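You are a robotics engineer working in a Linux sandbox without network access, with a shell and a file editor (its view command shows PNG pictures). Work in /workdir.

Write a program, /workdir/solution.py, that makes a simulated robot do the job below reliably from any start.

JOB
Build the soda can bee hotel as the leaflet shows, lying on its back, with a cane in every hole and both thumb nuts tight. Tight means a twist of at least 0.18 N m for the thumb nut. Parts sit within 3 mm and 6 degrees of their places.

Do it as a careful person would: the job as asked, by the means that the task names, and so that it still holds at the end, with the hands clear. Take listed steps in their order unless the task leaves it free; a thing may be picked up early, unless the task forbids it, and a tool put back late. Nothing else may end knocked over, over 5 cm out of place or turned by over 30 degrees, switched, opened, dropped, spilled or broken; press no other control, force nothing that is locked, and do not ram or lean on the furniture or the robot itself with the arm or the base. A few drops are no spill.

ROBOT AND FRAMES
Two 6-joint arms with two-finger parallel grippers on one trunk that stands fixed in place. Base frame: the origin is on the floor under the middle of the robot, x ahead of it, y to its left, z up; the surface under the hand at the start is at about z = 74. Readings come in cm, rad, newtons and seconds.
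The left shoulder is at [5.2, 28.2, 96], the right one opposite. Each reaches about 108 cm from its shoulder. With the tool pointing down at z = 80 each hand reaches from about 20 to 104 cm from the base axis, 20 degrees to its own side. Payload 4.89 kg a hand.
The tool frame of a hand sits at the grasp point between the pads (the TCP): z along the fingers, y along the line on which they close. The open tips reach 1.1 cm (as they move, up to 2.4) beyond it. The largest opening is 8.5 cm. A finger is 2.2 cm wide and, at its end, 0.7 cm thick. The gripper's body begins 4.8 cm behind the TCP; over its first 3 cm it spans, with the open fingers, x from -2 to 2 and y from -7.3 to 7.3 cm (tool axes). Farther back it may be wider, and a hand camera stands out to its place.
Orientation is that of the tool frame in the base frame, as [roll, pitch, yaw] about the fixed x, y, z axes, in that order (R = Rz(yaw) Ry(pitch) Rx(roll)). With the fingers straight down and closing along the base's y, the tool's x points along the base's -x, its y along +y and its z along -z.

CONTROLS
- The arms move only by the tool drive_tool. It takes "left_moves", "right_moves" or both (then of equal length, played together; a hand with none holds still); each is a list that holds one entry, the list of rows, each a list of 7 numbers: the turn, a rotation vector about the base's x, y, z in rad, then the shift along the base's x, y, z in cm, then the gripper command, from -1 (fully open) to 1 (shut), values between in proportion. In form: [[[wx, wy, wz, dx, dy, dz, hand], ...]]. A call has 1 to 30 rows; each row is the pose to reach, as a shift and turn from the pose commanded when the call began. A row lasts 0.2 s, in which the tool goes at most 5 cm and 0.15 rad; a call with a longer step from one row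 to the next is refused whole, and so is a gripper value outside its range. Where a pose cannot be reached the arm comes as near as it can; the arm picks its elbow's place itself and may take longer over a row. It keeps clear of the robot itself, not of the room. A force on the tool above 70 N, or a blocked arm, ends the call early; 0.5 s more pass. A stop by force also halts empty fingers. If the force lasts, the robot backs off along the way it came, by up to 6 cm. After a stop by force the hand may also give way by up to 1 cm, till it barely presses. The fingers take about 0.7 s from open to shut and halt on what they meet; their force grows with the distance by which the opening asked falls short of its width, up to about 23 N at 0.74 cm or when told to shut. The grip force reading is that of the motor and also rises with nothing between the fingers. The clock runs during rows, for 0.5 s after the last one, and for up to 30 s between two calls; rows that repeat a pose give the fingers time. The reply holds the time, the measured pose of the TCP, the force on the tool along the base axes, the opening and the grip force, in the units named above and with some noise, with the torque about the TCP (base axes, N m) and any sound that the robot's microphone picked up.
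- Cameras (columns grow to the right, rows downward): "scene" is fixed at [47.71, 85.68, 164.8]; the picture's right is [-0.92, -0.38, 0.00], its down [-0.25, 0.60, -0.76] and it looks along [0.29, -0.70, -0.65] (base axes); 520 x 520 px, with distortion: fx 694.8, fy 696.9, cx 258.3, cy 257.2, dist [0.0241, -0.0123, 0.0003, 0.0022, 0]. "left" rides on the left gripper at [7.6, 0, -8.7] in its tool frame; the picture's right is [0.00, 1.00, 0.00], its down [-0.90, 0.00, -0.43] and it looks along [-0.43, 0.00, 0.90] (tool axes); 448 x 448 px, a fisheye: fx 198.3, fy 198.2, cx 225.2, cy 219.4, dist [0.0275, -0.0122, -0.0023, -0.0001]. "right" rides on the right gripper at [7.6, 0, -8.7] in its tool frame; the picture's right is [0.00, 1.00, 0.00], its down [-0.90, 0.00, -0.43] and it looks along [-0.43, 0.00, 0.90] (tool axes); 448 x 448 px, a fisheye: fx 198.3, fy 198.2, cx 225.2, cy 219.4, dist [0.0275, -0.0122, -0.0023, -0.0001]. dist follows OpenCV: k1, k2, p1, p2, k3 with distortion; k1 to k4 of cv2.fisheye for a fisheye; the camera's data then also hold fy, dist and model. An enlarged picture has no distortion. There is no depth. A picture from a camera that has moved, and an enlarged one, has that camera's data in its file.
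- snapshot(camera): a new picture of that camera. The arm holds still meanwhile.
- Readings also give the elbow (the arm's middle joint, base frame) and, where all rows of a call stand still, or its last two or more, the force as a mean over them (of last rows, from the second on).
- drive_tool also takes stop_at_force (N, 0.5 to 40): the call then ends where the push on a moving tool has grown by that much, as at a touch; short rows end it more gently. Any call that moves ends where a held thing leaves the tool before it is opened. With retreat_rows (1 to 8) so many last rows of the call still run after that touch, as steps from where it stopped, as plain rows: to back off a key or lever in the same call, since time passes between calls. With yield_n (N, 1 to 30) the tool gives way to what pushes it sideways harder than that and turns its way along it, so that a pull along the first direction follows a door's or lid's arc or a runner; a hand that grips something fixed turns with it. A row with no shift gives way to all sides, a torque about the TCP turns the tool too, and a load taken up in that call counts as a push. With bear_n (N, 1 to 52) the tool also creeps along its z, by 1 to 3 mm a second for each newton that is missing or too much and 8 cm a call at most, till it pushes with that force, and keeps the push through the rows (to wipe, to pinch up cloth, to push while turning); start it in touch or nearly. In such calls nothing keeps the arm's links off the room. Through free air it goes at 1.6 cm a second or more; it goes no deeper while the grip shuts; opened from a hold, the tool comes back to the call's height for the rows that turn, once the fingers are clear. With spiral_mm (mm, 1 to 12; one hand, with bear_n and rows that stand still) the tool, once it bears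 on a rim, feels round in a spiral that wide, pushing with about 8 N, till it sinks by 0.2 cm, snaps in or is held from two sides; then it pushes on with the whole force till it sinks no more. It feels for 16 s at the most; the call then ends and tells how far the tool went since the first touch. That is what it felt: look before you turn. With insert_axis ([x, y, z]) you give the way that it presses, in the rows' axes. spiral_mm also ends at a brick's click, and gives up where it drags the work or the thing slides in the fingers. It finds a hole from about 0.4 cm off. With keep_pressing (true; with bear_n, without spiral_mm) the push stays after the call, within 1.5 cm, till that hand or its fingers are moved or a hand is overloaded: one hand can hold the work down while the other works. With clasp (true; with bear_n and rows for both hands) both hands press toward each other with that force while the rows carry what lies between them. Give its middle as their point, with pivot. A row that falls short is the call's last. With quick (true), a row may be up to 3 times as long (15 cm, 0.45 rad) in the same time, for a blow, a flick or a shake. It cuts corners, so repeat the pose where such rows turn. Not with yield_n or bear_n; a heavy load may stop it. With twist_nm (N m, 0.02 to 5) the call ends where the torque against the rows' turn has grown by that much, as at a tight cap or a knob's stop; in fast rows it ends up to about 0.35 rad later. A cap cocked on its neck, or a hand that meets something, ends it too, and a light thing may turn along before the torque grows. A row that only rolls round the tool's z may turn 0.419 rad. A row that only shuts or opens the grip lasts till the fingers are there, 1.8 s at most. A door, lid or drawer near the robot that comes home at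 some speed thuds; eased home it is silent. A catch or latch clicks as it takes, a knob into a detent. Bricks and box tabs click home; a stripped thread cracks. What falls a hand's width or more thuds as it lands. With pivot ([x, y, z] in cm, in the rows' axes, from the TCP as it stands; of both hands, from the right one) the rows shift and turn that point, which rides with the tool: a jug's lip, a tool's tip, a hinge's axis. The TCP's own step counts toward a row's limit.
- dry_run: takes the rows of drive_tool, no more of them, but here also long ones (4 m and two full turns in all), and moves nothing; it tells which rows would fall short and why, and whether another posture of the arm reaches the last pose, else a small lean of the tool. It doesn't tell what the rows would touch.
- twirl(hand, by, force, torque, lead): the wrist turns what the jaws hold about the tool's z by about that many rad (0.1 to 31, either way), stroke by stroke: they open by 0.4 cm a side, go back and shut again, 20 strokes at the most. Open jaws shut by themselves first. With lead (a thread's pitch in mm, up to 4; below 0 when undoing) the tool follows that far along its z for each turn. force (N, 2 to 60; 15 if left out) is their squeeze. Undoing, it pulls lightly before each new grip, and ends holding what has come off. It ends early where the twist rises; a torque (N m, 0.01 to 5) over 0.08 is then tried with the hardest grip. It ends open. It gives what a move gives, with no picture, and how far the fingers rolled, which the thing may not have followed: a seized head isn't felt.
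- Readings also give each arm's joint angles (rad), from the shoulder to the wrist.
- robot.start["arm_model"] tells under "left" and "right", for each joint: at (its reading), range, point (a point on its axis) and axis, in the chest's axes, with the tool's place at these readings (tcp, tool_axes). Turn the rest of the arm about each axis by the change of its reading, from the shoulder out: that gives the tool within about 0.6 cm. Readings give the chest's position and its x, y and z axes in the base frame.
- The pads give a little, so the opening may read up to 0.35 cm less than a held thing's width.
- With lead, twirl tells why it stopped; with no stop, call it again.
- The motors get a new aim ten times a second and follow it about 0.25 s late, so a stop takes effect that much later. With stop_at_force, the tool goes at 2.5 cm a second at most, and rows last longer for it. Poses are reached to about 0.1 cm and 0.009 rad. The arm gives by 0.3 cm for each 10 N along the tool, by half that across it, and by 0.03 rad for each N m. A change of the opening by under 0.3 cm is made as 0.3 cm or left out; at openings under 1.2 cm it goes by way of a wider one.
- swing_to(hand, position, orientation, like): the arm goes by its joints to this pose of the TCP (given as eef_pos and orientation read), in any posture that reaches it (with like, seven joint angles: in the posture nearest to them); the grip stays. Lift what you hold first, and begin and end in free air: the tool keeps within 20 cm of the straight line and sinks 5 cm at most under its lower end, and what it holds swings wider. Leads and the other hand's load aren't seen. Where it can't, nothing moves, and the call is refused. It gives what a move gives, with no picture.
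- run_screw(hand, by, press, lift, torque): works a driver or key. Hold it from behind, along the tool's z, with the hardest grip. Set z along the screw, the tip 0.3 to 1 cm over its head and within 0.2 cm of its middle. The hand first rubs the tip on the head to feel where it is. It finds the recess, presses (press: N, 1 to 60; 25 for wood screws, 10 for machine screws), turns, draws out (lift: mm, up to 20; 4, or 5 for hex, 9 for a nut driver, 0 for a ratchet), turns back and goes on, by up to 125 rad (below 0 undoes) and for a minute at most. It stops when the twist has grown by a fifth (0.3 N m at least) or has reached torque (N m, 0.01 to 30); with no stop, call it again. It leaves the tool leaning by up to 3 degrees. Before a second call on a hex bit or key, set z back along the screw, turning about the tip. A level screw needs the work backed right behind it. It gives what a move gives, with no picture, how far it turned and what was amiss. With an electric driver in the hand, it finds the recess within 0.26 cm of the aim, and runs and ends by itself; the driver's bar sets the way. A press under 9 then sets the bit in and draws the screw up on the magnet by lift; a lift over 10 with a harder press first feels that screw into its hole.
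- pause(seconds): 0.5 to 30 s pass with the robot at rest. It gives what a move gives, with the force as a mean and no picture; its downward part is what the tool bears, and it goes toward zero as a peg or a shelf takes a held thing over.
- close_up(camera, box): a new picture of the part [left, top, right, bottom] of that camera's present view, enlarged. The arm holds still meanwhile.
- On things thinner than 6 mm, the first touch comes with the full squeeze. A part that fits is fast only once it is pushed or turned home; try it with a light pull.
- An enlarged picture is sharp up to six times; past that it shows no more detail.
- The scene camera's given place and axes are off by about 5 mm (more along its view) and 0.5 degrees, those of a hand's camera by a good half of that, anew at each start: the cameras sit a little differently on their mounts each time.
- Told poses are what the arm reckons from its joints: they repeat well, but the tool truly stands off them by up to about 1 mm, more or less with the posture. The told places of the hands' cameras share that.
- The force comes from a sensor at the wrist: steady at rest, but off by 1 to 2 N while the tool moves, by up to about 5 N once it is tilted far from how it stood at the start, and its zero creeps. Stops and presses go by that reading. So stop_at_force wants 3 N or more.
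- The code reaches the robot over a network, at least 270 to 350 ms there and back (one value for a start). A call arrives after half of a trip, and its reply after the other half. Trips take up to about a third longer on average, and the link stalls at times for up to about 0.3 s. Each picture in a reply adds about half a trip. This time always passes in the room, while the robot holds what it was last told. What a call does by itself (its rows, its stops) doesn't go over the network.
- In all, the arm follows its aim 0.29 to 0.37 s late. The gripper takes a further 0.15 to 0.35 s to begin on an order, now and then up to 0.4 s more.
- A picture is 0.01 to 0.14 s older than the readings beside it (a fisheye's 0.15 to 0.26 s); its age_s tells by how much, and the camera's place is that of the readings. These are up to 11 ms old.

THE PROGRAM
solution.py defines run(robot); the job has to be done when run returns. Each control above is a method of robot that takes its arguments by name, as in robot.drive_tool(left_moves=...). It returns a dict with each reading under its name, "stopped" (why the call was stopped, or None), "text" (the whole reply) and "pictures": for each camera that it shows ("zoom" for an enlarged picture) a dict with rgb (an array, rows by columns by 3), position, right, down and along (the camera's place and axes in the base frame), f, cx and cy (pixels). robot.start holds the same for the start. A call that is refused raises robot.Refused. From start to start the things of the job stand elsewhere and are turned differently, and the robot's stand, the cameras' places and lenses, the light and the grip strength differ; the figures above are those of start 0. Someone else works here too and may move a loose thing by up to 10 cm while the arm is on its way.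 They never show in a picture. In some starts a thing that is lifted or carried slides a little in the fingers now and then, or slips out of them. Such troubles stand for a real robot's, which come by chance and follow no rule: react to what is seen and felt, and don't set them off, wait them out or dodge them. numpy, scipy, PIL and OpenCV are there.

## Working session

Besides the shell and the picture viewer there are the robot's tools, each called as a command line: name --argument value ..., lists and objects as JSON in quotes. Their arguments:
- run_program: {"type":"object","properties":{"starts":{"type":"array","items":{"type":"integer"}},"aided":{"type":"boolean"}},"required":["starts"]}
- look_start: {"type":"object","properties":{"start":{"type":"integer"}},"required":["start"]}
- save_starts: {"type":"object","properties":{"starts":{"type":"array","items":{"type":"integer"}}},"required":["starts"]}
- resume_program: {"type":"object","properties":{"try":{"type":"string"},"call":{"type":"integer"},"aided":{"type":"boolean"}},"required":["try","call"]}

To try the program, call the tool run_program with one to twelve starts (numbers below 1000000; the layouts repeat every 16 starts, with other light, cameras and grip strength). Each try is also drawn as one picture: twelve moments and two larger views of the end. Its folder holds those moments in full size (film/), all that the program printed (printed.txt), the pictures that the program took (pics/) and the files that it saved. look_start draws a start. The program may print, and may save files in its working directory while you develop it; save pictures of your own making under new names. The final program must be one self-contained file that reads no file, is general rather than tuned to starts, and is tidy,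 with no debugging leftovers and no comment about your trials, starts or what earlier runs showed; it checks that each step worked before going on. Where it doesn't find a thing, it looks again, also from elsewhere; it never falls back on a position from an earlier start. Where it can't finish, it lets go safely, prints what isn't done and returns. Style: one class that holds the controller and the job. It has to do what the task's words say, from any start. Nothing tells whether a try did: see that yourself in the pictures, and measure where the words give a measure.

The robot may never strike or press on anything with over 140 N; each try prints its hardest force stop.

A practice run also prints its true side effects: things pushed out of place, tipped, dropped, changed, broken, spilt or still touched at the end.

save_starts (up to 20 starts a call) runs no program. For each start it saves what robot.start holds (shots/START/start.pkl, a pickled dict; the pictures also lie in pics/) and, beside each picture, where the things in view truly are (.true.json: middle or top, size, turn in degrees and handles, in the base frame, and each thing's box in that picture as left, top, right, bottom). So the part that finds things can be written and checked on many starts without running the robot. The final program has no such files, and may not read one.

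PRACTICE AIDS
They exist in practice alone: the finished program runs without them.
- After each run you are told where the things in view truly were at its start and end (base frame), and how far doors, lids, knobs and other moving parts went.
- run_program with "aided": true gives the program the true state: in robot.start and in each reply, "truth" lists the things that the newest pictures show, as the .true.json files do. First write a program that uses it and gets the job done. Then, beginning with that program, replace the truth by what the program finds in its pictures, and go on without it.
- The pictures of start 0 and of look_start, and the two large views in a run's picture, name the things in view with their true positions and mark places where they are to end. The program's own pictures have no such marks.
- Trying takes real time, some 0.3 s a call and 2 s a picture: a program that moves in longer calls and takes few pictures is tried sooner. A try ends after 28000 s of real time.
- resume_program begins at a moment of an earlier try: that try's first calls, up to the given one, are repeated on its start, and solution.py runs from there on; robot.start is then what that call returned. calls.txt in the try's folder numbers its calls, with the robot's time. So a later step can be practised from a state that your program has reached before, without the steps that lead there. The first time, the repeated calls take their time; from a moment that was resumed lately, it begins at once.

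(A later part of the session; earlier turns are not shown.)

run_program --starts '[0,1,2,3,4,5,6,7,8,10,11,13]' --aided true

```text
start 0: the program ran to its end; ended at 3049 s after 1212 calls; force stops 0; side effects: none; picture: runs/029_start0/film.png
truly, at the start (base frame, cm): back board middle [80.1, 1.0, 80.2], turned 110.0 degrees; lined can sleeve middle [64.8, 26.3, 78.2], turned 141.0 degrees; drilled face plate middle [70.4, -22.8, 74.6], turned -89.0 degrees; roof board middle [87.3, -22.7, 79.9], turned -69.0 degrees; roof board middle [92.0, -20.9, 79.9], turned -69.0 degrees; bamboo cane middle [78.8, 28.4, 79.7], turned -105.0 degrees; bamboo cane middle [77.9, 25.0, 79.7], turned -105.0 degrees; bamboo cane middle [77.0, 21.6, 79.7], turned -105.0 degrees; bamboo cane middle [76.0, 18.3, 79.7], turned -105.0 degrees; bamboo cane middle [82.2, 25.6, 79.7], turned -105.0 degrees; bamboo cane middle [81.3, 22.2, 79.7], turned -105.0 degrees; bamboo cane middle [80.4, 18.9, 79.7], turned -105.0 degrees; thumb nut middle [79.7, -30.9, 74.7], turned -84.0 degrees; thumb nut middle [62.7, -1.6, 74.7], turned 56.0 degrees; address label middle [69.5, -41.5, 81.5], turned -90.0 degrees; cane holder middle [79.4, 22.8, 75.5], turned -105.0 degrees
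truly, at the end (base frame, cm): back board middle [78.0, -1.1, 80.2], turned 101.0 degrees; lined can sleeve middle [82.0, -0.3, 79.7], turned 94.0 degrees; drilled face plate middle [81.9, -0.3, 84.6], turned -79.0 degrees; roof board middle [87.3, -22.7, 79.9], turned -69.0 degrees; roof board middle [92.0, -20.9, 79.9], turned -69.0 degrees; bamboo cane middle [78.8, 28.4, 79.7], turned -105.0 degrees; bamboo cane middle [77.9, 25.0, 79.7], turned -105.0 degrees; bamboo cane middle [77.0, 21.6, 79.7], turned -105.0 degrees; bamboo cane middle [76.0, 18.3, 79.7], turned -105.0 degrees; bamboo cane middle [82.2, 25.6, 79.7], turned -105.0 degrees; bamboo cane middle [81.3, 22.2, 79.7], turned -105.0 degrees; bamboo cane middle [80.4, 18.9, 79.7], turned -105.0 degrees; thumb nut middle [83.9, -27.4, 75.3], turned 61.0 degrees; thumb nut middle [68.6, 3.6, 74.7], turned 65.0 degrees; address label middle [69.5, -41.5, 81.5], turned -90.0 degrees; label feeder middle [72.1, -41.5, 77.7], turned -90.0 degrees
TROUBLE 77 the face plate has slipped out
the face plate has slipped out
TROUBLE 115 the way to the face plate's seat is blocked
the way to the face plate's seat is blocked
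tumbled
TROUBLE 263 cannot find the thumb nut
cannot find the thumb nut
TROUBLE 367 cannot find the thumb nut
cannot find the thumb nut
TROUBLE 472 cannot find the thumb nut
cannot find the thumb nut
TROUBLE 577 cannot find the thumb nut
cannot find the thumb nut
TROUBLE 680 cannot find the thumb nut
cannot find the thumb nut
TROUBLE 694 the thumb nut has slipped out
the thumb nut has slipped out
TROUBLE 793 cannot find the thumb nut
cannot find the thumb nut
TROUBLE 896 cannot find the thumb nut
cannot find the thumb nut
TROUBLE 1001 cannot find the thumb nut
cannot find the thumb nut
TROUBLE 1106 cannot find the thumb nut
cannot find the thumb nut
TROUBLE 1211 cannot find the thumb nut
cannot find the thumb nut
the bee hotel is built
done 4 cpu 289

start 1: the program ran to its end; ended at 1082 s after 513 calls; force stops 0; side effects: hotel nut1 on the floor; picture: runs/029_start1/film.png
truly, at the start (base frame, cm): back board middle [89.7, -2.8, 80.2], turned -94.0 degrees; lined can sleeve middle [71.5, -0.7, 78.2], turned -75.0 degrees; drilled face plate middle [73.4, -14.2, 74.6], turned 79.0 degrees; roof board middle [87.7, -26.4, 79.9], turned -77.0 degrees; roof board middle [92.5, -25.2, 79.9], turned -77.0 degrees; bamboo cane middle [77.8, 21.2, 79.7], turned -72.0 degrees; bamboo cane middle [78.9, 17.9, 79.7], turned -72.0 degrees; bamboo cane middle [80.0, 14.5, 79.7], turned -72.0 degrees; bamboo cane middle [81.1, 11.2, 79.7], turned -72.0 degrees; bamboo cane middle [82.2, 20.8, 79.7], turned -72.0 degrees; bamboo cane middle [83.3, 17.5, 79.7], turned -72.0 degrees; bamboo cane middle [84.4, 14.1, 79.7], turned -72.0 degrees; thumb nut middle [68.8, -26.7, 74.7], turned 85.0 degrees; thumb nut middle [77.1, -27.3, 74.7], turned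 -156.0 degrees; cane holder middle [81.4, 16.8, 75.5], turned -72.0 degrees; address label middle [74.5, -46.5, 81.5], turned -90.0 degrees
truly, at the end (base frame, cm): back board middle [85.6, -5.7, 80.2], turned -86.0 degrees; lined can sleeve middle [81.6, -6.0, 79.7], turned -25.0 degrees; drilled face plate middle [81.6, -6.0, 84.6], turned 94.0 degrees; roof board middle [87.7, -26.4, 79.9], turned -77.0 degrees; roof board middle [92.5, -25.2, 79.9], turned -77.0 degrees; bamboo cane middle [77.8, 21.2, 79.7], turned -72.0 degrees; bamboo cane middle [78.9, 17.9, 79.7], turned -72.0 degrees; bamboo cane middle [80.0, 14.5, 79.7], turned -72.0 degrees; bamboo cane middle [81.1, 11.2, 79.7], turned -72.0 degrees; bamboo cane middle [82.2, 20.8, 79.7], turned -72.0 degrees; bamboo cane middle [83.3, 17.5, 79.7], turned -72.0 degrees; bamboo cane middle [84.4, 14.1, 79.7], turned -72.0 degrees; thumb nut middle [81.9, -10.8, 86.5], turned 97.0 degrees; thumb nut middle [100.6, 56.6, 1.3], turned -34.0 degrees; address label middle [74.5, -46.5, 81.5], turned -90.0 degrees; label feeder middle [77.1, -46.5, 77.7], turned -90.0 degrees
TROUBLE 91 the face plate has slipped out
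the face plate has slipped out
TROUBLE 126 the face plate has slipped out
the face plate has slipped out
TROUBLE 162 the way to the face plate's seat is blocked
the way to the face plate's seat is blocked
tumbled
TROUBLE 277 cannot find the thumb nut
cannot find the thumb nut
TROUBLE 325 cannot find the thumb nut
cannot find the thumb nut
TROUBLE 373 cannot find the thumb nut
cannot find the thumb nut
TROUBLE 421 cannot find the thumb nut
cannot find the thumb nut
TROUBLE 463 cannot find the thumb nut
cannot find the thumb nut
TROUBLE 478 the way to the thumb nut's seat is blocked
the way to the thumb nut's seat is blocked
the bee hotel is built
done 4 cpu 156

start 2: the program ran to its end; ended at 1908 s after 798 calls; force stops 0; side effects: none; picture: runs/029_start2/film.png
truly, at the start (base frame, cm): back board middle [83.0, 1.8, 80.2], turned 3.0 degrees; lined can sleeve middle [70.2, 22.7, 78.2], turned 162.0 degrees; drilled face plate middle [64.2, 6.5, 74.6], turned 100.0 degrees; roof board middle [83.5, -16.0, 79.9], turned -93.0 degrees; roof board middle [88.5, -16.3, 79.9], turned -93.0 degrees; bamboo cane middle [84.8, 26.2, 79.7], turned -90.0 degrees; bamboo cane middle [84.8, 22.7, 79.7], turned -90.0 degrees; bamboo cane middle [84.8, 19.2, 79.7], turned -90.0 degrees; bamboo cane middle [84.7, 15.7, 79.7], turned -90.0 degrees; bamboo cane middle [88.8, 24.5, 79.7], turned -90.0 degrees; bamboo cane middle [88.8, 21.0, 79.7], turned -90.0 degrees; bamboo cane middle [88.7, 17.5, 79.7], turned -90.0 degrees; thumb nut middle [66.5, -15.6, 74.7], turned 60.0 degrees; thumb nut middle [75.0, -16.8, 74.7], turned 69.0 degrees; address label middle [69.5, -41.5, 81.5], turned -90.0 degrees; label feeder middle [72.1, -41.5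, 77.7], turned -90.0 degrees
truly, at the end (base frame, cm): back board middle [78.3, -0.2, 80.2], turned -5.0 degrees; lined can sleeve middle [78.0, -4.3, 79.7], turned 143.0 degrees; drilled face plate middle [77.2, 2.3, 77.5], turned 174.0 degrees; roof board middle [83.5, -16.0, 79.9], turned -93.0 degrees; roof board middle [88.5, -16.3, 79.9], turned -93.0 degrees; bamboo cane middle [84.8, 26.2, 79.7], turned -90.0 degrees; bamboo cane middle [84.8, 22.7, 79.7], turned -90.0 degrees; bamboo cane middle [84.8, 19.2, 79.7], turned -90.0 degrees; bamboo cane middle [84.7, 15.7, 79.7], turned -90.0 degrees; bamboo cane middle [88.8, 24.5, 79.7], turned -90.0 degrees; bamboo cane middle [88.8, 21.0, 79.7], turned -90.0 degrees; bamboo cane middle [88.7, 17.5, 79.7], turned -90.0 degrees; thumb nut middle [82.8, -4.6, 86.5], turned 70.0 degrees; thumb nut middle [74.0, -34.1, 75.4], turned 89.0 degrees; address label middle [69.5, -41.5, 81.5], turned -90.0 degrees; label feeder middle [72.1, -41.5, 77.7], turned -90.0 degrees
TROUBLE 79 the face plate has slipped out
the face plate has slipped out
TROUBLE 115 the face plate has slipped out
the face plate has slipped out
TROUBLE 183 the face plate has slipped out
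the face plate has slipped out
TROUBLE 209 the face plate is not where it was
the face plate is not where it was
TROUBLE 234 the face plate is not where it was
the face plate is not where it was
TROUBLE 259 the face plate is not where it was
the face plate is not where it was
tumbled
TROUBLE 312 the thumb nut is not where it was
the thumb nut is not where it was
TROUBLE 416 cannot find the thumb nut
cannot find the thumb nut
TROUBLE 518 cannot find the thumb nut
cannot find the thumb nut
TROUBLE 621 cannot find the thumb nut
cannot find the thumb nut
TROUBLE 725 cannot find the thumb nut
cannot find the thumb nut
TROUBLE 750 the thumb nut has slipped out
the thumb nut has slipped out
the bee hotel is built
done 4 cpu 193

start 3: the program ran to its end; ended at 3045 s after 1221 calls; force stops 0; side effects: none; picture: runs/029_start3/film.png
truly, at the start (base frame, cm): back board middle [83.1, 1.7, 80.2], turned -79.0 degrees; lined can sleeve middle [68.3, 26.2, 78.2], turned 101.0 degrees; drilled face plate middle [77.5, -18.2, 74.6], turned -86.0 degrees; roof board middle [87.4, -22.3, 79.9], turned -105.0 degrees; roof board middle [92.3, -23.5, 79.9], turned -105.0 degrees; bamboo cane middle [78.9, 27.4, 79.7], turned -109.0 degrees; bamboo cane middle [77.7, 24.1, 79.7], turned -109.0 degrees; bamboo cane middle [76.6, 20.7, 79.7], turned -109.0 degrees; bamboo cane middle [75.5, 17.4, 79.7], turned -109.0 degrees; bamboo cane middle [82.1, 24.4, 79.7], turned -109.0 degrees; bamboo cane middle [80.9, 21.1, 79.7], turned -109.0 degrees; bamboo cane middle [79.8, 17.8, 79.7], turned -109.0 degrees; thumb nut middle [70.4, -13.5, 74.7], turned -23.0 degrees; thumb nut middle [79.9, -30.9, 74.7], turned -28.0 degrees; address label middle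 [74.5, -41.5, 81.5], turned -90.0 degrees; label feeder middle [77.1, -41.5, 77.7], turned -90.0 degrees
truly, at the end (base frame, cm): back board middle [81.1, 1.7, 80.2], turned -79.0 degrees; lined can sleeve middle [77.1, 1.0, 79.7], turned 52.0 degrees; drilled face plate middle [77.1, 0.9, 84.6], turned -79.0 degrees; roof board middle [87.4, -22.3, 79.9], turned -105.0 degrees; roof board middle [92.3, -23.5, 79.9], turned -105.0 degrees; bamboo cane middle [78.9, 27.4, 79.7], turned -109.0 degrees; bamboo cane middle [77.7, 24.1, 79.7], turned -109.0 degrees; bamboo cane middle [76.6, 20.7, 79.7], turned -109.0 degrees; bamboo cane middle [75.5, 17.4, 79.7], turned -109.0 degrees; bamboo cane middle [82.1, 24.4, 79.7], turned -109.0 degrees; bamboo cane middle [80.9, 21.1, 79.7], turned -109.0 degrees; bamboo cane middle [79.8, 17.8, 79.7], turned -109.0 degrees; thumb nut middle [81.9, -9.4, 74.7], turned 88.0 degrees; thumb nut middle [78.6, 6.7, 76.2], turned -85.0 degrees; address label middle [74.5, -41.5, 81.5], turned -90.0 degrees; label feeder middle [77.1, -41.5, 77.7], turned -90.0 degrees
TROUBLE 80 the face plate has slipped out
the face plate has slipped out
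TROUBLE 111 the face plate has slipped out
the face plate has slipped out
TROUBLE 146 the face plate has slipped out
the face plate has slipped out
tumbled
TROUBLE 316 cannot find the thumb nut
cannot find the thumb nut
TROUBLE 417 cannot find the thumb nut
cannot find the thumb nut
TROUBLE 518 cannot find the thumb nut
cannot find the thumb nut
TROUBLE 619 cannot find the thumb nut
cannot find the thumb nut
TROUBLE 720 cannot find the thumb nut
cannot find the thumb nut
TROUBLE 734 the thumb nut has slipped out
the thumb nut has slipped out
TROUBLE 829 cannot find the thumb nut
cannot find the thumb nut
TROUBLE 930 cannot find the thumb nut
cannot find the thumb nut
TROUBLE 1030 the thumb nut is not where it was
the thumb nut is not where it was
TROUBLE 1134 cannot find the thumb nut
cannot find the thumb nut
TROUBLE 1220 cannot find the thumb nut
cannot find the thumb nut
the bee hotel is built
done 4 cpu 299

start 4: the program ran to its end; ended at 1865 s after 787 calls; force stops 0; side effects: none; picture: runs/029_start4/film.png
truly, at the start (base frame, cm): back board middle [84.9, -5.1, 80.2], turned -89.0 degrees; lined can sleeve middle [70.7, 15.7, 78.2], turned -9.0 degrees; drilled face plate middle [73.0, -22.3, 74.6], turned 137.0 degrees; roof board middle [84.5, -25.7, 79.9], turned -95.0 degrees; roof board middle [89.5, -26.1, 79.9], turned -95.0 degrees; bamboo cane middle [79.3, 21.3, 79.7], turned -88.0 degrees; bamboo cane middle [79.5, 17.8, 79.7], turned -88.0 degrees; bamboo cane middle [79.6, 14.3, 79.7], turned -88.0 degrees; bamboo cane middle [79.8, 10.8, 79.7], turned -88.0 degrees; bamboo cane middle [83.4, 19.7, 79.7], turned -88.0 degrees; bamboo cane middle [83.5, 16.2, 79.7], turned -88.0 degrees; bamboo cane middle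 [83.7, 12.7, 79.7], turned -88.0 degrees; thumb nut middle [67.3, 0.9, 74.7], turned 101.0 degrees; thumb nut middle [62.8, -30.3, 74.7], turned -75.0 degrees; address label middle [69.5, -46.5, 81.5], turned -90.0 degrees; cane holder middle [81.5, 16.1, 75.5], turned -88.0 degrees
truly, at the end (base frame, cm): back board middle [84.9, -5.1, 80.2], turned -89.0 degrees; lined can sleeve middle [80.8, -5.2, 79.7], turned 21.0 degrees; drilled face plate middle [80.9, -5.2, 84.6], turned 91.0 degrees; roof board middle [84.5, -25.7, 79.9], turned -95.0 degrees; roof board middle [89.5, -26.1, 79.9], turned -95.0 degrees; bamboo cane middle [79.3, 21.3, 79.7], turned -88.0 degrees; bamboo cane middle [79.5, 17.8, 79.7], turned -88.0 degrees; bamboo cane middle [79.6, 14.3, 79.7], turned -88.0 degrees; bamboo cane middle [79.8, 10.8, 79.7], turned -88.0 degrees; bamboo cane middle [83.4, 19.7, 79.7], turned -88.0 degrees; bamboo cane middle [83.5, 16.2, 79.7], turned -88.0 degrees; bamboo cane middle [83.7, 12.7, 79.7], turned -88.0 degrees; thumb nut middle [81.0, -10.0, 86.5], turned 83.0 degrees; thumb nut middle [76.3, -5.1, 76.8], turned 108.0 degrees; address label middle [69.5, -46.5, 81.5], turned -90.0 degrees; label feeder middle [72.1, -46.5, 77.7], turned -90.0 degrees
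TROUBLE 75 the face plate has slipped out
the face plate has slipped out
TROUBLE 113 the way to the face plate's seat is blocked
the way to the face plate's seat is blocked
TROUBLE 146 the face plate has slipped out
the face plate has slipped out
tumbled
TROUBLE 320 cannot find the thumb nut
cannot find the thumb nut
TROUBLE 424 cannot find the thumb nut
cannot find the thumb nut
TROUBLE 529 cannot find the thumb nut
cannot find the thumb nut
TROUBLE 633 cannot find the thumb nut
cannot find the thumb nut
TROUBLE 737 cannot find the thumb nut
cannot find the thumb nut
TROUBLE 752 the way to the thumb nut's seat is blocked
the way to the thumb nut's seat is blocked
the bee hotel is built
done 4 cpu 188

start 5: the program ran to its end; ended at 846 s after 375 calls; force stops 0; side effects: none; picture: runs/029_start5/film.png
truly, at the start (base frame, cm): back board middle [84.6, -3.9, 80.2], turned -96.0 degrees; lined can sleeve middle [70.7, 12.3, 78.2], turned -60.0 degrees; drilled face plate middle [68.7, -27.3, 74.6], turned -24.0 degrees; roof board middle [82.1, -25.4, 79.9], turned -77.0 degrees; roof board middle [86.9, -24.2, 79.9], turned -77.0 degrees; bamboo cane middle [83.6, 23.0, 79.7], turned -79.0 degrees; bamboo cane middle [84.3, 19.6, 79.7], turned -79.0 degrees; bamboo cane middle [85.0, 16.1, 79.7], turned -79.0 degrees; bamboo cane middle [85.7, 12.7, 79.7], turned -79.0 degrees; bamboo cane middle [87.9, 22.1, 79.7], turned -79.0 degrees; bamboo cane middle [88.6, 18.6, 79.7], turned -79.0 degrees; bamboo cane middle [89.3, 15.2, 79.7], turned -79.0 degrees; thumb nut middle [64.2, -11.9, 74.7], turned 145.0 degrees; thumb nut middle [63.3, -4.2, 74.7], turned -25.0 degrees; address label middle [69.5, -46.5, 81.5], turned -90.0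 degrees; cane holder middle [86.6, 18.2, 75.5], turned -79.0 degrees
truly, at the end (base frame, cm): back board middle [84.6, -3.9, 80.2], turned -96.0 degrees; lined can sleeve middle [80.7, -3.4, 79.7], turned -36.0 degrees; drilled face plate middle [80.7, -3.5, 84.6], turned 84.0 degrees; roof board middle [82.1, -25.4, 79.9], turned -77.0 degrees; roof board middle [86.9, -24.2, 79.9], turned -77.0 degrees; bamboo cane middle [83.6, 23.0, 79.7], turned -79.0 degrees; bamboo cane middle [84.3, 19.6, 79.7], turned -79.0 degrees; bamboo cane middle [85.0, 16.1, 79.7], turned -79.0 degrees; bamboo cane middle [85.7, 12.7, 79.7], turned -79.0 degrees; bamboo cane middle [87.9, 22.1, 79.7], turned -79.0 degrees; bamboo cane middle [88.6, 18.6, 79.7], turned -79.0 degrees; bamboo cane middle [89.3, 15.2, 79.7], turned -79.0 degrees; thumb nut middle [81.2, 1.3, 86.5], turned 135.0 degrees; thumb nut middle [80.1, -8.3, 86.5], turned -12.0 degrees; address label middle [69.5, -46.5, 81.5], turned -90.0 degrees; label feeder middle [72.1, -46.5, 77.7], turned -90.0 degrees
TROUBLE 80 the face plate has slipped out
the face plate has slipped out
TROUBLE 111 the face plate has slipped out
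the face plate has slipped out
TROUBLE 142 the face plate has slipped out
the face plate has slipped out
tumbled
tumbled
TROUBLE 325 the thumb nut has slipped out
the thumb nut has slipped out
the bee hotel is built
done 4 cpu 71

start 6: the program ran to its end; ended at 3220 s after 1289 calls; force stops 0; side effects: none; picture: runs/029_start6/film.png
truly, at the start (base frame, cm): back board middle [84.5, -0.1, 80.2], turned -93.0 degrees; lined can sleeve middle [72.2, 19.0, 78.2], turned 143.0 degrees; drilled face plate middle [76.7, -18.1, 74.6], turned -99.0 degrees; roof board middle [88.1, -23.4, 79.9], turned -81.0 degrees; roof board middle [93.1, -22.7, 79.9], turned -81.0 degrees; bamboo cane middle [83.2, 27.0, 79.7], turned -97.0 degrees; bamboo cane middle [82.8, 23.5, 79.7], turned -97.0 degrees; bamboo cane middle [82.3, 20.1, 79.7], turned -97.0 degrees; bamboo cane middle [81.9, 16.6, 79.7], turned -97.0 degrees; bamboo cane middle [87.0, 24.8, 79.7], turned -97.0 degrees; bamboo cane middle [86.5, 21.3, 79.7], turned -97.0 degrees; bamboo cane middle [86.1, 17.8, 79.7], turned -97.0 degrees; thumb nut middle [74.0, -29.1, 74.7], turned -57.0 degrees; thumb nut middle [68.2, -6.6, 74.7], turned 11.0 degrees; address label middle [74.5, -41.5, 81.5], turned -90.0 degrees; label feeder middle [77.1, -41.5, 77.7], turned -90.0 degrees
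truly, at the end (base frame, cm): back board middle [84.5, -0.1, 80.2], turned -93.0 degrees; lined can sleeve middle [80.5, 0.2, 79.7], turned 109.0 degrees; drilled face plate middle [80.3, -3.1, 84.6], turned -95.0 degrees; roof board middle [88.1, -23.4, 79.9], turned -81.0 degrees; roof board middle [93.1, -22.7, 79.9], turned -81.0 degrees; bamboo cane middle [83.2, 27.0, 79.7], turned -97.0 degrees; bamboo cane middle [82.8, 23.5, 79.7], turned -97.0 degrees; bamboo cane middle [82.3, 20.1, 79.7], turned -97.0 degrees; bamboo cane middle [81.9, 16.6, 79.7], turned -97.0 degrees; bamboo cane middle [87.0, 24.8, 79.7], turned -97.0 degrees; bamboo cane middle [86.5, 21.3, 79.7], turned -97.0 degrees; bamboo cane middle [86.1, 17.8, 79.7], turned -97.0 degrees; thumb nut middle [81.7, -12.4, 74.7], turned 141.0 degrees; thumb nut middle [66.9, -0.8, 75.3], turned -26.0 degrees; address label middle [74.5, -41.5, 81.5], turned -90.0 degrees; label feeder middle [77.1, -41.5, 77.7], turned -90.0 degrees
TROUBLE 78 the face plate has slipped out
the face plate has slipped out
TROUBLE 109 the face plate has slipped out
the face plate has slipped out
TROUBLE 145 the face plate has slipped out
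the face plate has slipped out
TROUBLE 197 the face plate is not where it was
the face plate is not where it was
TROUBLE 289 the face plate is not where it was
the face plate is not where it was
TROUBLE 347 the face plate is not where it was
the face plate is not where it was
tumbled
TROUBLE 457 cannot find the thumb nut
cannot find the thumb nut
TROUBLE 553 cannot find the thumb nut
cannot find the thumb nut
TROUBLE 642 cannot find the thumb nut
cannot find the thumb nut
TROUBLE 730 cannot find the thumb nut
cannot find the thumb nut
TROUBLE 825 cannot find the thumb nut
cannot find the thumb nut
TROUBLE 839 the thumb nut has slipped out
the thumb nut has slipped out
TROUBLE 929 cannot find the thumb nut
cannot find the thumb nut
TROUBLE 1017 cannot find the thumb nut
cannot find the thumb nut
TROUBLE 1105 cannot find the thumb nut
cannot find the thumb nut
TROUBLE 1193 cannot find the thumb nut
cannot find the thumb nut
TROUBLE 1288 cannot find the thumb nut
cannot find the thumb nut
the bee hotel is built
done 4 cpu 341

start 7: the program ran to its end; ended at 618 s after 280 calls; force stops 0; side effects: none; picture: runs/029_start7/film.png
truly, at the start (base frame, cm): back board middle [84.1, 1.3, 80.2], turned -93.0 degrees; lined can sleeve middle [67.0, 10.2, 78.2], turned -103.0 degrees; drilled face plate middle [73.4, -16.7, 74.6], turned -85.0 degrees; roof board middle [83.2, -20.4, 79.9], turned -70.0 degrees; roof board middle [87.9, -18.6, 79.9], turned -70.0 degrees; bamboo cane middle [75.0, 26.6, 79.7], turned -69.0 degrees; bamboo cane middle [76.2, 23.3, 79.7], turned -69.0 degrees; bamboo cane middle [77.5, 20.0, 79.7], turned -69.0 degrees; bamboo cane middle [78.7, 16.8, 79.7], turned -69.0 degrees; bamboo cane middle [79.3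, 26.4, 79.7], turned -69.0 degrees; bamboo cane middle [80.6, 23.1, 79.7], turned -69.0 degrees; bamboo cane middle [81.9, 19.8, 79.7], turned -69.0 degrees; thumb nut middle [64.9, -26.5, 74.7], turned -98.0 degrees; thumb nut middle [67.2, 0.0, 74.7], turned -158.0 degrees; address label middle [69.5, -41.5, 81.5], turned -90.0 degrees; label feeder middle [72.1, -41.5, 77.7], turned -90.0 degrees
truly, at the end (base frame, cm): back board middle [82.1, 0.3, 80.2], turned -84.0 degrees; lined can sleeve middle [78.1, -0.1, 79.7], turned -66.0 degrees; drilled face plate middle [78.1, -0.2, 84.6], turned -84.0 degrees; roof board middle [83.2, -20.4, 79.9], turned -70.0 degrees; roof board middle [87.9, -18.6, 79.9], turned -70.0 degrees; bamboo cane middle [75.0, 26.6, 79.7], turned -69.0 degrees; bamboo cane middle [76.2, 23.3, 79.7], turned -69.0 degrees; bamboo cane middle [77.5, 20.0, 79.7], turned -69.0 degrees; bamboo cane middle [78.7, 16.8, 79.7], turned -69.0 degrees; bamboo cane middle [79.3, 26.4, 79.7], turned -69.0 degrees; bamboo cane middle [80.6, 23.1, 79.7], turned -69.0 degrees; bamboo cane middle [81.9, 19.8, 79.7], turned -69.0 degrees; thumb nut middle [77.6, 4.7, 86.5], turned 179.0 degrees; thumb nut middle [78.6, -4.9, 86.5], turned 176.0 degrees; address label middle [69.5, -41.5, 81.5], turned -90.0 degrees; label feeder middle [72.1, -41.5, 77.7], turned -90.0 degrees
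TROUBLE 78 the face plate has slipped out
the face plate has slipped out
TROUBLE 115 the face plate has slipped out
the face plate has slipped out
tumbled
TROUBLE 186 the fingers missed the thumb nut
the fingers missed the thumb nut
TROUBLE 245 the way to the thumb nut's seat is blocked
the way to the thumb nut's seat is blocked
the bee hotel is built
done 4 cpu 59

start 8: the program ran to its end; ended at 697 s after 314 calls; force stops 0; side effects: none; picture: runs/029_start8/film.png
truly, at the start (base frame, cm): back board middle [85.4, -2.8, 80.2], turned -89.0 degrees; lined can sleeve middle [71.2, -7.1, 78.2], turned -94.0 degrees; drilled face plate middle [71.5, -20.9, 74.6], turned 38.0 degrees; roof board middle [84.5, -25.6, 79.9], turned -107.0 degrees; roof board middle [89.3, -27.0, 79.9], turned -107.0 degrees; bamboo cane middle [85.2, 20.6, 79.7], turned -88.0 degrees; bamboo cane middle [85.3, 17.1, 79.7], turned -88.0 degrees; bamboo cane middle [85.4, 13.6, 79.7], turned -88.0 degrees; bamboo cane middle [85.6, 10.1, 79.7], turned -88.0 degrees; bamboo cane middle [89.2, 19.0, 79.7], turned -88.0 degrees; bamboo cane middle [89.4, 15.5, 79.7], turned -88.0 degrees; bamboo cane middle [89.5, 12.0, 79.7], turned -88.0 degrees; thumb nut middle [61.7, -15.2, 74.7], turned -90.0 degrees; thumb nut middle [79.6, -36.6, 74.7], turned 163.0 degrees; address label middle [69.5, -46.5, 81.5], turned -90.0 degrees; label feeder middle [72.1, -46.5, 77.7], turned -90.0 degrees
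truly, at the end (base frame, cm): back board middle [83.3, -2.8, 80.2], turned -89.0 degrees; lined can sleeve middle [79.3, -2.9, 79.7], turned -121.0 degrees; drilled face plate middle [79.4, -2.9, 84.6], turned 91.0 degrees; roof board middle [84.6, -25.7, 79.9], turned -108.0 degrees; roof board middle [89.4, -27.1, 79.9], turned -107.0 degrees; bamboo cane middle [85.2, 20.6, 79.7], turned -88.0 degrees; bamboo cane middle [85.3, 17.1, 79.7], turned -88.0 degrees; bamboo cane middle [85.4, 13.6, 79.7], turned -88.0 degrees; bamboo cane middle [85.6, 10.1, 79.7], turned -88.0 degrees; bamboo cane middle [89.2, 19.0, 79.7], turned -88.0 degrees; bamboo cane middle [89.4, 15.5, 79.7], turned -88.0 degrees; bamboo cane middle [89.5, 12.0, 79.7], turned -88.0 degrees; thumb nut middle [79.4, -7.7, 86.5], turned -87.0 degrees; thumb nut middle [79.2, 1.9, 86.5], turned 53.0 degrees; address label middle [69.5, -46.5, 81.5], turned -90.0 degrees; label feeder middle [72.1, -46.5, 77.7], turned -90.0 degrees
TROUBLE 41 the can sleeve is not where it was
the can sleeve is not where it was
TROUBLE 105 the face plate has slipped out
the face plate has slipped out
TROUBLE 142 the way to the face plate's seat is blocked
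the way to the face plate's seat is blocked
tumbled
tumbled
TROUBLE 279 the thumb nut has slipped out
the thumb nut has slipped out
the bee hotel is built
done 4 cpu 67

start 10: the program ran to its end; ended at 1444 s after 604 calls; force stops 0; side effects: none; picture: runs/029_start10/film.png
truly, at the start (base frame, cm): back board middle [76.3, -3.5, 80.2], turned -177.0 degrees; lined can sleeve middle [65.6, 17.9, 78.2], turned -111.0 degrees; drilled face plate middle [69.7, -22.7, 74.6], turned -162.0 degrees; roof board middle [86.3, -25.7, 79.9], turned -80.0 degrees; roof board middle [91.2, -24.8, 79.9], turned -80.0 degrees; bamboo cane middle [73.2, 21.2, 79.7], turned -65.0 degrees; bamboo cane middle [74.7, 18.0, 79.7], turned -65.0 degrees; bamboo cane middle [76.2, 14.8, 79.7], turned -65.0 degrees; bamboo cane middle [77.6, 11.7, 79.7], turned -65.0 degrees; bamboo cane middle [77.6, 21.3, 79.7], turned -65.0 degrees; bamboo cane middle [79.1, 18.1, 79.7], turned -65.0 degrees; bamboo cane middle [80.5, 14.9, 79.7], turned -65.0 degrees; thumb nut middle [62.8, -9.1, 74.7], turned 116.0 degrees; thumb nut middle [69.5, -33.8, 74.7], turned -11.0 degrees; cane holder middle [77.2, 17.3, 75.5], turned -65.0 degrees; address label middle [69.5, -46.5, 81.5], turned -90.0 degrees
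truly, at the end (base frame, cm): back board middle [76.3, -3.5, 80.2], turned -177.0 degrees; lined can sleeve middle [76.1, 0.5, 79.7], turned -124.0 degrees; drilled face plate middle [76.1, 0.5, 84.6], turned -177.0 degrees; roof board middle [86.3, -25.7, 79.9], turned -80.0 degrees; roof board middle [91.2, -24.8, 79.9], turned -80.0 degrees; bamboo cane middle [73.2, 21.2, 79.7], turned -65.0 degrees; bamboo cane middle [74.7, 18.0, 79.7], turned -65.0 degrees; bamboo cane middle [76.2, 14.8, 79.7], turned -65.0 degrees; bamboo cane middle [77.6, 11.7, 79.7], turned -65.0 degrees; bamboo cane middle [77.6, 21.3, 79.7], turned -65.0 degrees; bamboo cane middle [79.1, 18.1, 79.7], turned -65.0 degrees; bamboo cane middle [80.5, 14.9, 79.7], turned -65.0 degrees; thumb nut middle [71.3, 0.3, 86.5], turned 130.0 degrees; thumb nut middle [80.2, -11.1, 75.3], turned 92.0 degrees; address label middle [69.5, -46.5, 81.5], turned -90.0 degrees; label feeder middle [72.1, -46.5, 77.7], turned -90.0 degrees
TROUBLE 81 the way to the face plate's seat is blocked
the way to the face plate's seat is blocked
tumbled
tumbled
TROUBLE 249 cannot find the thumb nut
cannot find the thumb nut
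TROUBLE 351 cannot find the thumb nut
cannot find the thumb nut
TROUBLE 453 cannot find the thumb nut
cannot find the thumb nut
TROUBLE 554 cannot find the thumb nut
cannot find the thumb nut
TROUBLE 569 the way to the thumb nut's seat is blocked
the way to the thumb nut's seat is blocked
the bee hotel is built
done 4 cpu 148

start 11: the program ran to its end; ended at 1690 s after 733 calls; force stops 0; side effects: none; picture: runs/029_start11/film.png
truly, at the start (base frame, cm): back board middle [84.6, 8.8, 80.2], turned -87.0 degrees; lined can sleeve middle [67.4, 10.6, 78.2], turned 41.0 degrees; drilled face plate middle [73.8, -14.7, 74.6], turned 23.0 degrees; roof board middle [86.2, -13.4, 79.9], turned -82.0 degrees; roof board middle [91.2, -12.7, 79.9], turned -82.0 degrees; bamboo cane middle [83.4, 33.7, 79.7], turned -86.0 degrees; bamboo cane middle [83.6, 30.2, 79.7], turned -86.0 degrees; bamboo cane middle [83.9, 26.7, 79.7], turned -86.0 degrees; bamboo cane middle [84.2, 23.2, 79.7], turned -86.0 degrees; bamboo cane middle [87.5, 32.2, 79.7], turned -86.0 degrees; bamboo cane middle [87.8, 28.8, 79.7], turned -86.0 degrees; bamboo cane middle [88.0, 25.3, 79.7], turned -86.0 degrees; thumb nut middle [68.0, -26.3, 74.7], turned -98.0 degrees; thumb nut middle [66.0, -1.2, 74.7], turned -94.0 degrees; address label middle [69.5, -36.5, 81.5], turned -90.0 degrees; label feeder middle [72.1, -36.5, 77.7], turned -90.0 degrees
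truly, at the end (base frame, cm): back board middle [79.6, 5.1, 80.2], turned -78.0 degrees; lined can sleeve middle [75.7, 4.3, 79.7], turned 23.0 degrees; drilled face plate middle [75.7, 4.3, 84.6], turned -78.0 degrees; roof board middle [86.2, -13.4, 79.9], turned -82.0 degrees; roof board middle [91.2, -12.7, 79.9], turned -82.0 degrees; bamboo cane middle [83.4, 33.7, 79.7], turned -86.0 degrees; bamboo cane middle [83.6, 30.2, 79.7], turned -86.0 degrees; bamboo cane middle [83.9, 26.7, 79.7], turned -86.0 degrees; bamboo cane middle [84.2, 23.2, 79.7], turned -86.0 degrees; bamboo cane middle [87.5, 32.2, 79.7], turned -86.0 degrees; bamboo cane middle [87.8, 28.8, 79.7], turned -86.0 degrees; bamboo cane middle [88.0, 25.3, 79.7], turned -86.0 degrees; thumb nut middle [79.5, 0.5, 76.2], turned 174.0 degrees; thumb nut middle [76.7, -0.4, 86.5], turned -87.0 degrees; address label middle [69.5, -36.5, 81.5], turned -90.0 degrees; label feeder middle [72.1, -36.5, 77.7], turned -90.0 degrees
TROUBLE 80 the face plate has slipped out
the face plate has slipped out
TROUBLE 115 the face plate has slipped out
the face plate has slipped out
TROUBLE 151 the face plate has slipped out
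the face plate has slipped out
tumbled
tumbled
TROUBLE 377 cannot find the thumb nut
cannot find the thumb nut
TROUBLE 479 cannot find the thumb nut
cannot find the thumb nut
TROUBLE 581 cannot find the thumb nut
cannot find the thumb nut
TROUBLE 683 cannot find the thumb nut
cannot find the thumb nut
TROUBLE 697 the thumb nut has slipped out
the thumb nut has slipped out
the bee hotel is built
done 4 cpu 167

start 13: the program ran to its end; ended at 1608 s after 662 calls; force stops 0; side effects: hotel nut0 was dropped, not set down; picture: runs/029_start13/film.png
truly, at the start (base frame, cm): back board middle [79.9, -3.9, 80.2], turned -13.0 degrees; lined can sleeve middle [71.0, 23.1, 78.2], turned 68.0 degrees; drilled face plate middle [76.1, -24.8, 74.6], turned -84.0 degrees; roof board middle [83.7, -26.8, 79.9], turned -92.0 degrees; roof board middle [88.7, -26.9, 79.9], turned -92.0 degrees; bamboo cane middle [81.2, 24.1, 79.7], turned -96.0 degrees; bamboo cane middle [80.9, 20.6, 79.7], turned -96.0 degrees; bamboo cane middle [80.5, 17.1, 79.7], turned -96.0 degrees; bamboo cane middle [80.2, 13.6, 79.7], turned -96.0 degrees; bamboo cane middle [85.0, 22.0, 79.7], turned -96.0 degrees; bamboo cane middle [84.7, 18.5, 79.7], turned -96.0 degrees; bamboo cane middle [84.3, 15.0, 79.7], turned -96.0 degrees; thumb nut middle [66.0, -27.6, 74.7], turned 158.0 degrees; thumb nut middle [63.1, -1.6, 74.7], turned 72.0 degrees; address label middle [69.5, -46.5, 81.5], turned -90.0 degrees; cane holder middle [82.7, 18.7, 75.5], turned -96.0 degrees
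truly, at the end (base frame, cm): 
TROUBLE 77 the face plate has slipped out
the face plate has slipped out
TROUBLE 102 the face plate is not where it was
the face plate is not where it was
TROUBLE 127 the face plate is not where it was
the face plate is not where it was
TROUBLE 152 the face plate is not where it was
the face plate is not where it was
TROUBLE 177 the face plate is not where it was
the face plate is not where it was
TROUBLE 202 the face plate is not where it was
the face plate is not where it was
tumbled
tumbled
TROUBLE 291 the thumb nut is not where it was set down
the thumb nut is not where it was set down
TROUBLE 393 cannot find the thumb nut
cannot find the thumb nut
TROUBLE 495 cannot find the thumb nut
cannot find the thumb nut
TROUBLE 598 cannot find the thumb nut
cannot find the thumb nut
TROUBLE 612 the thumb nut has slipped out
the thumb nut has slipped out
the bee hotel is built
done 4 cpu 165
```

```bash
cd /workdir; cp bak/solution_026.py solution.py; sed -n '/DROP thumb nut/,/find_again/p' runs/029_start0/log.txt | cut -c1-150 | head -40; sed -n '/DROP tumbled/,/find_again/p' runs/029_start6/log.txt | cut -c1-150 | head -34
```

```text
1721.2 c690    DROP thumb nut [79.7 4.2 90.9]
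1724.7 c692    move l at[79.67 4.14 90.96] F[1.2 0.3 0.5] Mz-0.03 gap1.52 q6 -0.03 off[-1.14 -0.32 -0.02] 0.6deg held thing left
1724.7 c694    !! TROUBLE set_in the thumb nut has slipped out
1724.7 c694  recover 
1727.5 c695   jaws 2.5 l at[79.67 4.14 90.96] F[0.9 0.2 0.6] Mz-0.03 gap2.53 q6 -0.03 f0.0
1729.7 c696   survey 
1752.9 c710   fit back board  0.93 d[0.01 -0.01 -0.01] r[-0.0 -0.0 -0.1] err[-0.09 0.01 -0.01] tilt0 p 698 699 701
1752.9 c710   fit roof rack  0.91 d[-0.01 -0.00 -0.01] r[-0.0 0.0 0.0]  p 698 699 701
1752.9 c710   fit cane holder  0.92 d[0.01 -0.01 0.00] r[-0.0 0.0 -0.1]  p 698 699 701
1752.9 c710   fit thumb nut  0.00 d[0.00 0.00 0.00] r[0.0 0.0 0.0] err[-68.60 -3.60 -148.00] tilt180 p 698 699 701
1752.9 c710   search thumb nut True [68.5 3.5 73.8] err[-0.07 -0.06 -0.19] tilt180
1752.9 c710   search thumb nut True [83.6 -27.2 74.0] err[-0.25 0.18 -0.58] tilt90
1752.9 c710   fit thumb nut  0.26 d[-0.24 -0.09 -0.27] r[-7.0 10.2 -0.0] err[12.07 0.68 11.56] tilt180 p 698 699 701
1752.9 c710   fit thumb nut  0.00 d[-0.00 -0.01 -0.00] r[0.2 -0.0 0.0] err[-5.94 -5.24 -0.00] tilt180 p 698 699 701
1752.9 c710   fit thumb nut  0.69 d[-0.02 0.04 0.02] r[4.5 -0.2 -0.0] err[-0.27 0.22 -0.57] tilt90 p 698 699 701
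1752.9 c710   fit thumb nut  0.69 d[-0.06 0.07 -0.19] r[5.5 5.7 1.2] err[-0.09 0.07 -0.44] tilt90 p 698 699 701
1752.9 c710   fit thumb nut  0.55 d[-0.15 -0.05 0.04] r[5.7 -4.6 8.5] err[34.06 0.35 0.83] tilt180 p 698 699 701
1752.9 c710   fit thumb nut  0.69 d[0.06 -0.08 -0.13] r[4.4 -2.0 4.9] err[-0.06 0.04 -0.39] tilt90 p 698 699 701
1752.9 c710   inspect 
1779.7 c717    fit thumb nut  0.28 d[0.24 -0.36 -0.62] r[4.8 3.5 0.3] err[-0.03 -0.14 -1.18] tilt90 p 712 714 716
1779.7 c717    fit thumb nut  0.27 d[-0.00 -0.03 -0.08] r[1.1 1.0 0.1] err[-0.04 -0.17 -1.27] tilt90 p 712 714 716
1779.7 c717    fit thumb nut  0.26 d[0.19 -0.45 -0.22] r[-0.8 -4.5 -0.4] err[-0.08 -0.23 -0.79] tilt90 p 712 714 716
1779.7 c717    fit thumb nut  0.28 d[-0.01 0.00 -0.04] r[0.3 -0.5 -0.0] err[-0.09 -0.22 -0.83] tilt90 p 712 714 716
1779.7 c717   misfit thumb nut 71.28
1779.7 c717   inspect 
1798.9 c724    fit thumb nut  0.27 d[0.16 -0.23 -0.40] r[-4.0 2.6 -4.0] err[0.07 -0.15 -0.84] tilt90 p 719 721 723
1798.9 c724    fit thumb nut  0.28 d[0.00 -0.01 -0.01] r[-1.0 -0.6 -0.3] err[0.07 -0.17 -0.85] tilt90 p 719 721 723
1798.9 c724    fit thumb nut  0.31 d[-0.05 -0.26 -0.38] r[12.6 8.7 4.8] err[-0.14 -0.19 -0.83] tilt90 p 719 721 723
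1798.9 c724    fit thumb nut  0.31 d[-0.00 -0.00 -0.01] r[0.5 -0.1 0.3] err[-0.14 -0.19 -0.84] tilt90 p 719 721 723
1798.9 c724   misfit thumb nut 71.29
1798.9 c724   inspect 
1818.4 c731    fit thumb nut  0.27 d[-0.05 -0.16 -0.35] r[1.6 11.9 -5.4] err[-0.11 -0.12 -0.74] tilt90 p 726 728 730
1818.4 c731    fit thumb nut  0.29 d[-0.01 -0.00 -0.00] r[-0.3 0.9 -0.6] err[-0.12 -0.12 -0.74] tilt90 p 726 728 730
1818.4 c731    fit thumb nut  0.29 d[-0.08 -0.26 -0.41] r[13.3 12.1 4.4] err[-0.14 -0.22 -0.79] tilt90 p 726 728 730
1818.4 c731    fit thumb nut  0.28 d[-0.02 0.03 -0.05] r[1.1 0.8 0.4] err[-0.16 -0.19 -0.84] tilt90 p 726 728 730
1818.4 c731   misfit thumb nut 71.15
1818.4 c731   find_again False None at[0.0 0.0 -73.3] axis[0.00 0.00 1.00] err[-68.60 -3.60 -148.00] tilt180
 864.6 c360  DROP tumbled [72.8 -2.3 93.7]
 866.5 c361  recover 
 866.5 c361   survey 
 885.9 c374   fit back board  0.88 d[-0.05 -0.00 0.01] r[0.0 -0.0 0.1] err[-0.15 0.03 0.04] tilt0 p 362 363 365
 885.9 c374   fit roof rack  0.91 d[-0.05 0.06 0.02] r[-0.0 -0.0 0.1]  p 362 363 365
 885.9 c374   fit cane holder  0.80 d[-0.05 -0.02 0.03] r[0.0 0.0 -0.3]  p 362 363 365
 885.9 c374   fit face plate  0.62 d[-0.07 -0.07 0.00] r[0.0 -0.0 0.2] err[-0.03 -0.04 -0.25] tilt0 p 362 363 365
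 885.9 c374   fit thumb nut  0.93 d[-0.02 0.02 0.00] r[-0.0 0.0 0.0] err[-0.05 0.04 -0.05] tilt0 p 362 363 365
 885.9 c374   search thumb nut True [66.8 -1.0 73.9] err[-0.11 -0.20 -0.67] tilt90
 885.9 c374   fit thumb nut  0.47 d[0.01 -0.28 -0.01] r[-2.8 1.4 -0.0] err[13.69 5.41 10.65] tilt90 p 362 363 365
 885.9 c374   fit thumb nut  0.00 d[-0.00 -0.00 0.00] r[0.0 -0.0 0.0] err[1.26 -5.67 -0.59] tilt90 p 362 363 365
 885.9 c374   fit thumb nut  0.51 d[-0.02 0.10 -0.13] r[2.3 3.6 0.0] err[-0.13 -0.10 -0.80] tilt90 p 362 363 365
 885.9 c374   fit thumb nut  0.59 d[0.03 0.08 -0.28] r[12.4 -1.0 4.7] err[-0.03 -0.13 -0.41] tilt90 p 362 363 365
 885.9 c374   fit thumb nut  0.18 d[-0.71 -0.24 0.44] r[-5.3 -11.5 8.9] err[12.84 -23.30 1.52] tilt0 p 362 363 365
 885.9 c374   fit thumb nut  0.25 d[-0.41 0.01 0.64] r[28.9 26.8 -7.1] err[13.14 -23.04 1.71] tilt0 p 362 363 365
 885.9 c374   inspect 
 912.1 c381    fit thumb nut  0.27 d[-0.13 -0.31 0.29] r[-13.7 -9.7 0.5] err[-0.27 -0.42 -0.51] tilt90 p 376 378 380
 912.1 c381    fit thumb nut  0.27 d[-0.00 -0.00 0.00] r[-0.4 0.0 -0.1] err[-0.27 -0.42 -0.51] tilt90 p 376 378 380
 912.1 c381    fit thumb nut  0.28 d[0.18 0.02 -0.32] r[-19.2 -4.0 1.0] err[0.05 -0.08 -1.12] tilt90 p 376 378 380
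 912.1 c381    fit thumb nut  0.30 d[-0.00 0.00 -0.00] r[-0.1 0.1 -0.0] err[0.05 -0.08 -1.12] tilt90 p 376 378 380
 912.1 c381   misfit thumb nut 33.86
 912.1 c381   inspect 
 931.7 c388    fit thumb nut  0.25 d[-0.07 0.28 -0.17] r[9.6 0.4 4.2] err[-0.10 0.15 -0.58] tilt90 p 383 385 387
 931.7 c388    fit thumb nut  0.26 d[0.00 0.00 0.00] r[1.2 0.5 0.8] err[-0.09 0.15 -0.58] tilt90 p 383 385 387
 931.7 c388    fit thumb nut  0.27 d[-0.06 -0.12 -0.26] r[-15.8 8.1 -2.8] err[-0.09 -0.25 -0.67] tilt90 p 383 385 387
 931.7 c388    fit thumb nut  0.25 d[-0.02 -0.01 -0.02] r[-0.5 1.1 0.0] err[-0.12 -0.26 -0.68] tilt90 p 383 385 387
 931.7 c388   misfit thumb nut 33.01
 931.7 c388   inspect 
 952.9 c395    fit thumb nut  0.20 d[0.19 0.15 -0.48] r[-6.8 0.3 0.2] err[13.88 5.57 10.17] tilt90 p 390 392 394
 952.9 c395    fit thumb nut  0.20 d[-0.00 -0.00 -0.01] r[0.1 0.0 -0.0] err[13.88 5.57 10.16] tilt90 p 390 392 394
 952.9 c395    fit thumb nut  0.24 d[-0.11 0.07 -0.35] r[-3.7 18.8 -0.8] err[13.58 5.48 10.31] tilt90 p 390 392 394
 952.9 c395    fit thumb nut  0.25 d[0.01 -0.00 0.00] r[-0.1 -0.1 0.1] err[13.59 5.48 10.31] tilt90 p 390 392 394
 952.9 c395   misfit thumb nut 27.72
 952.9 c395   find_again False None at[0.0 0.0 -73.3] axis[0.00 0.00 1.00] err[-66.90 0.80 -148.60] tilt90
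```

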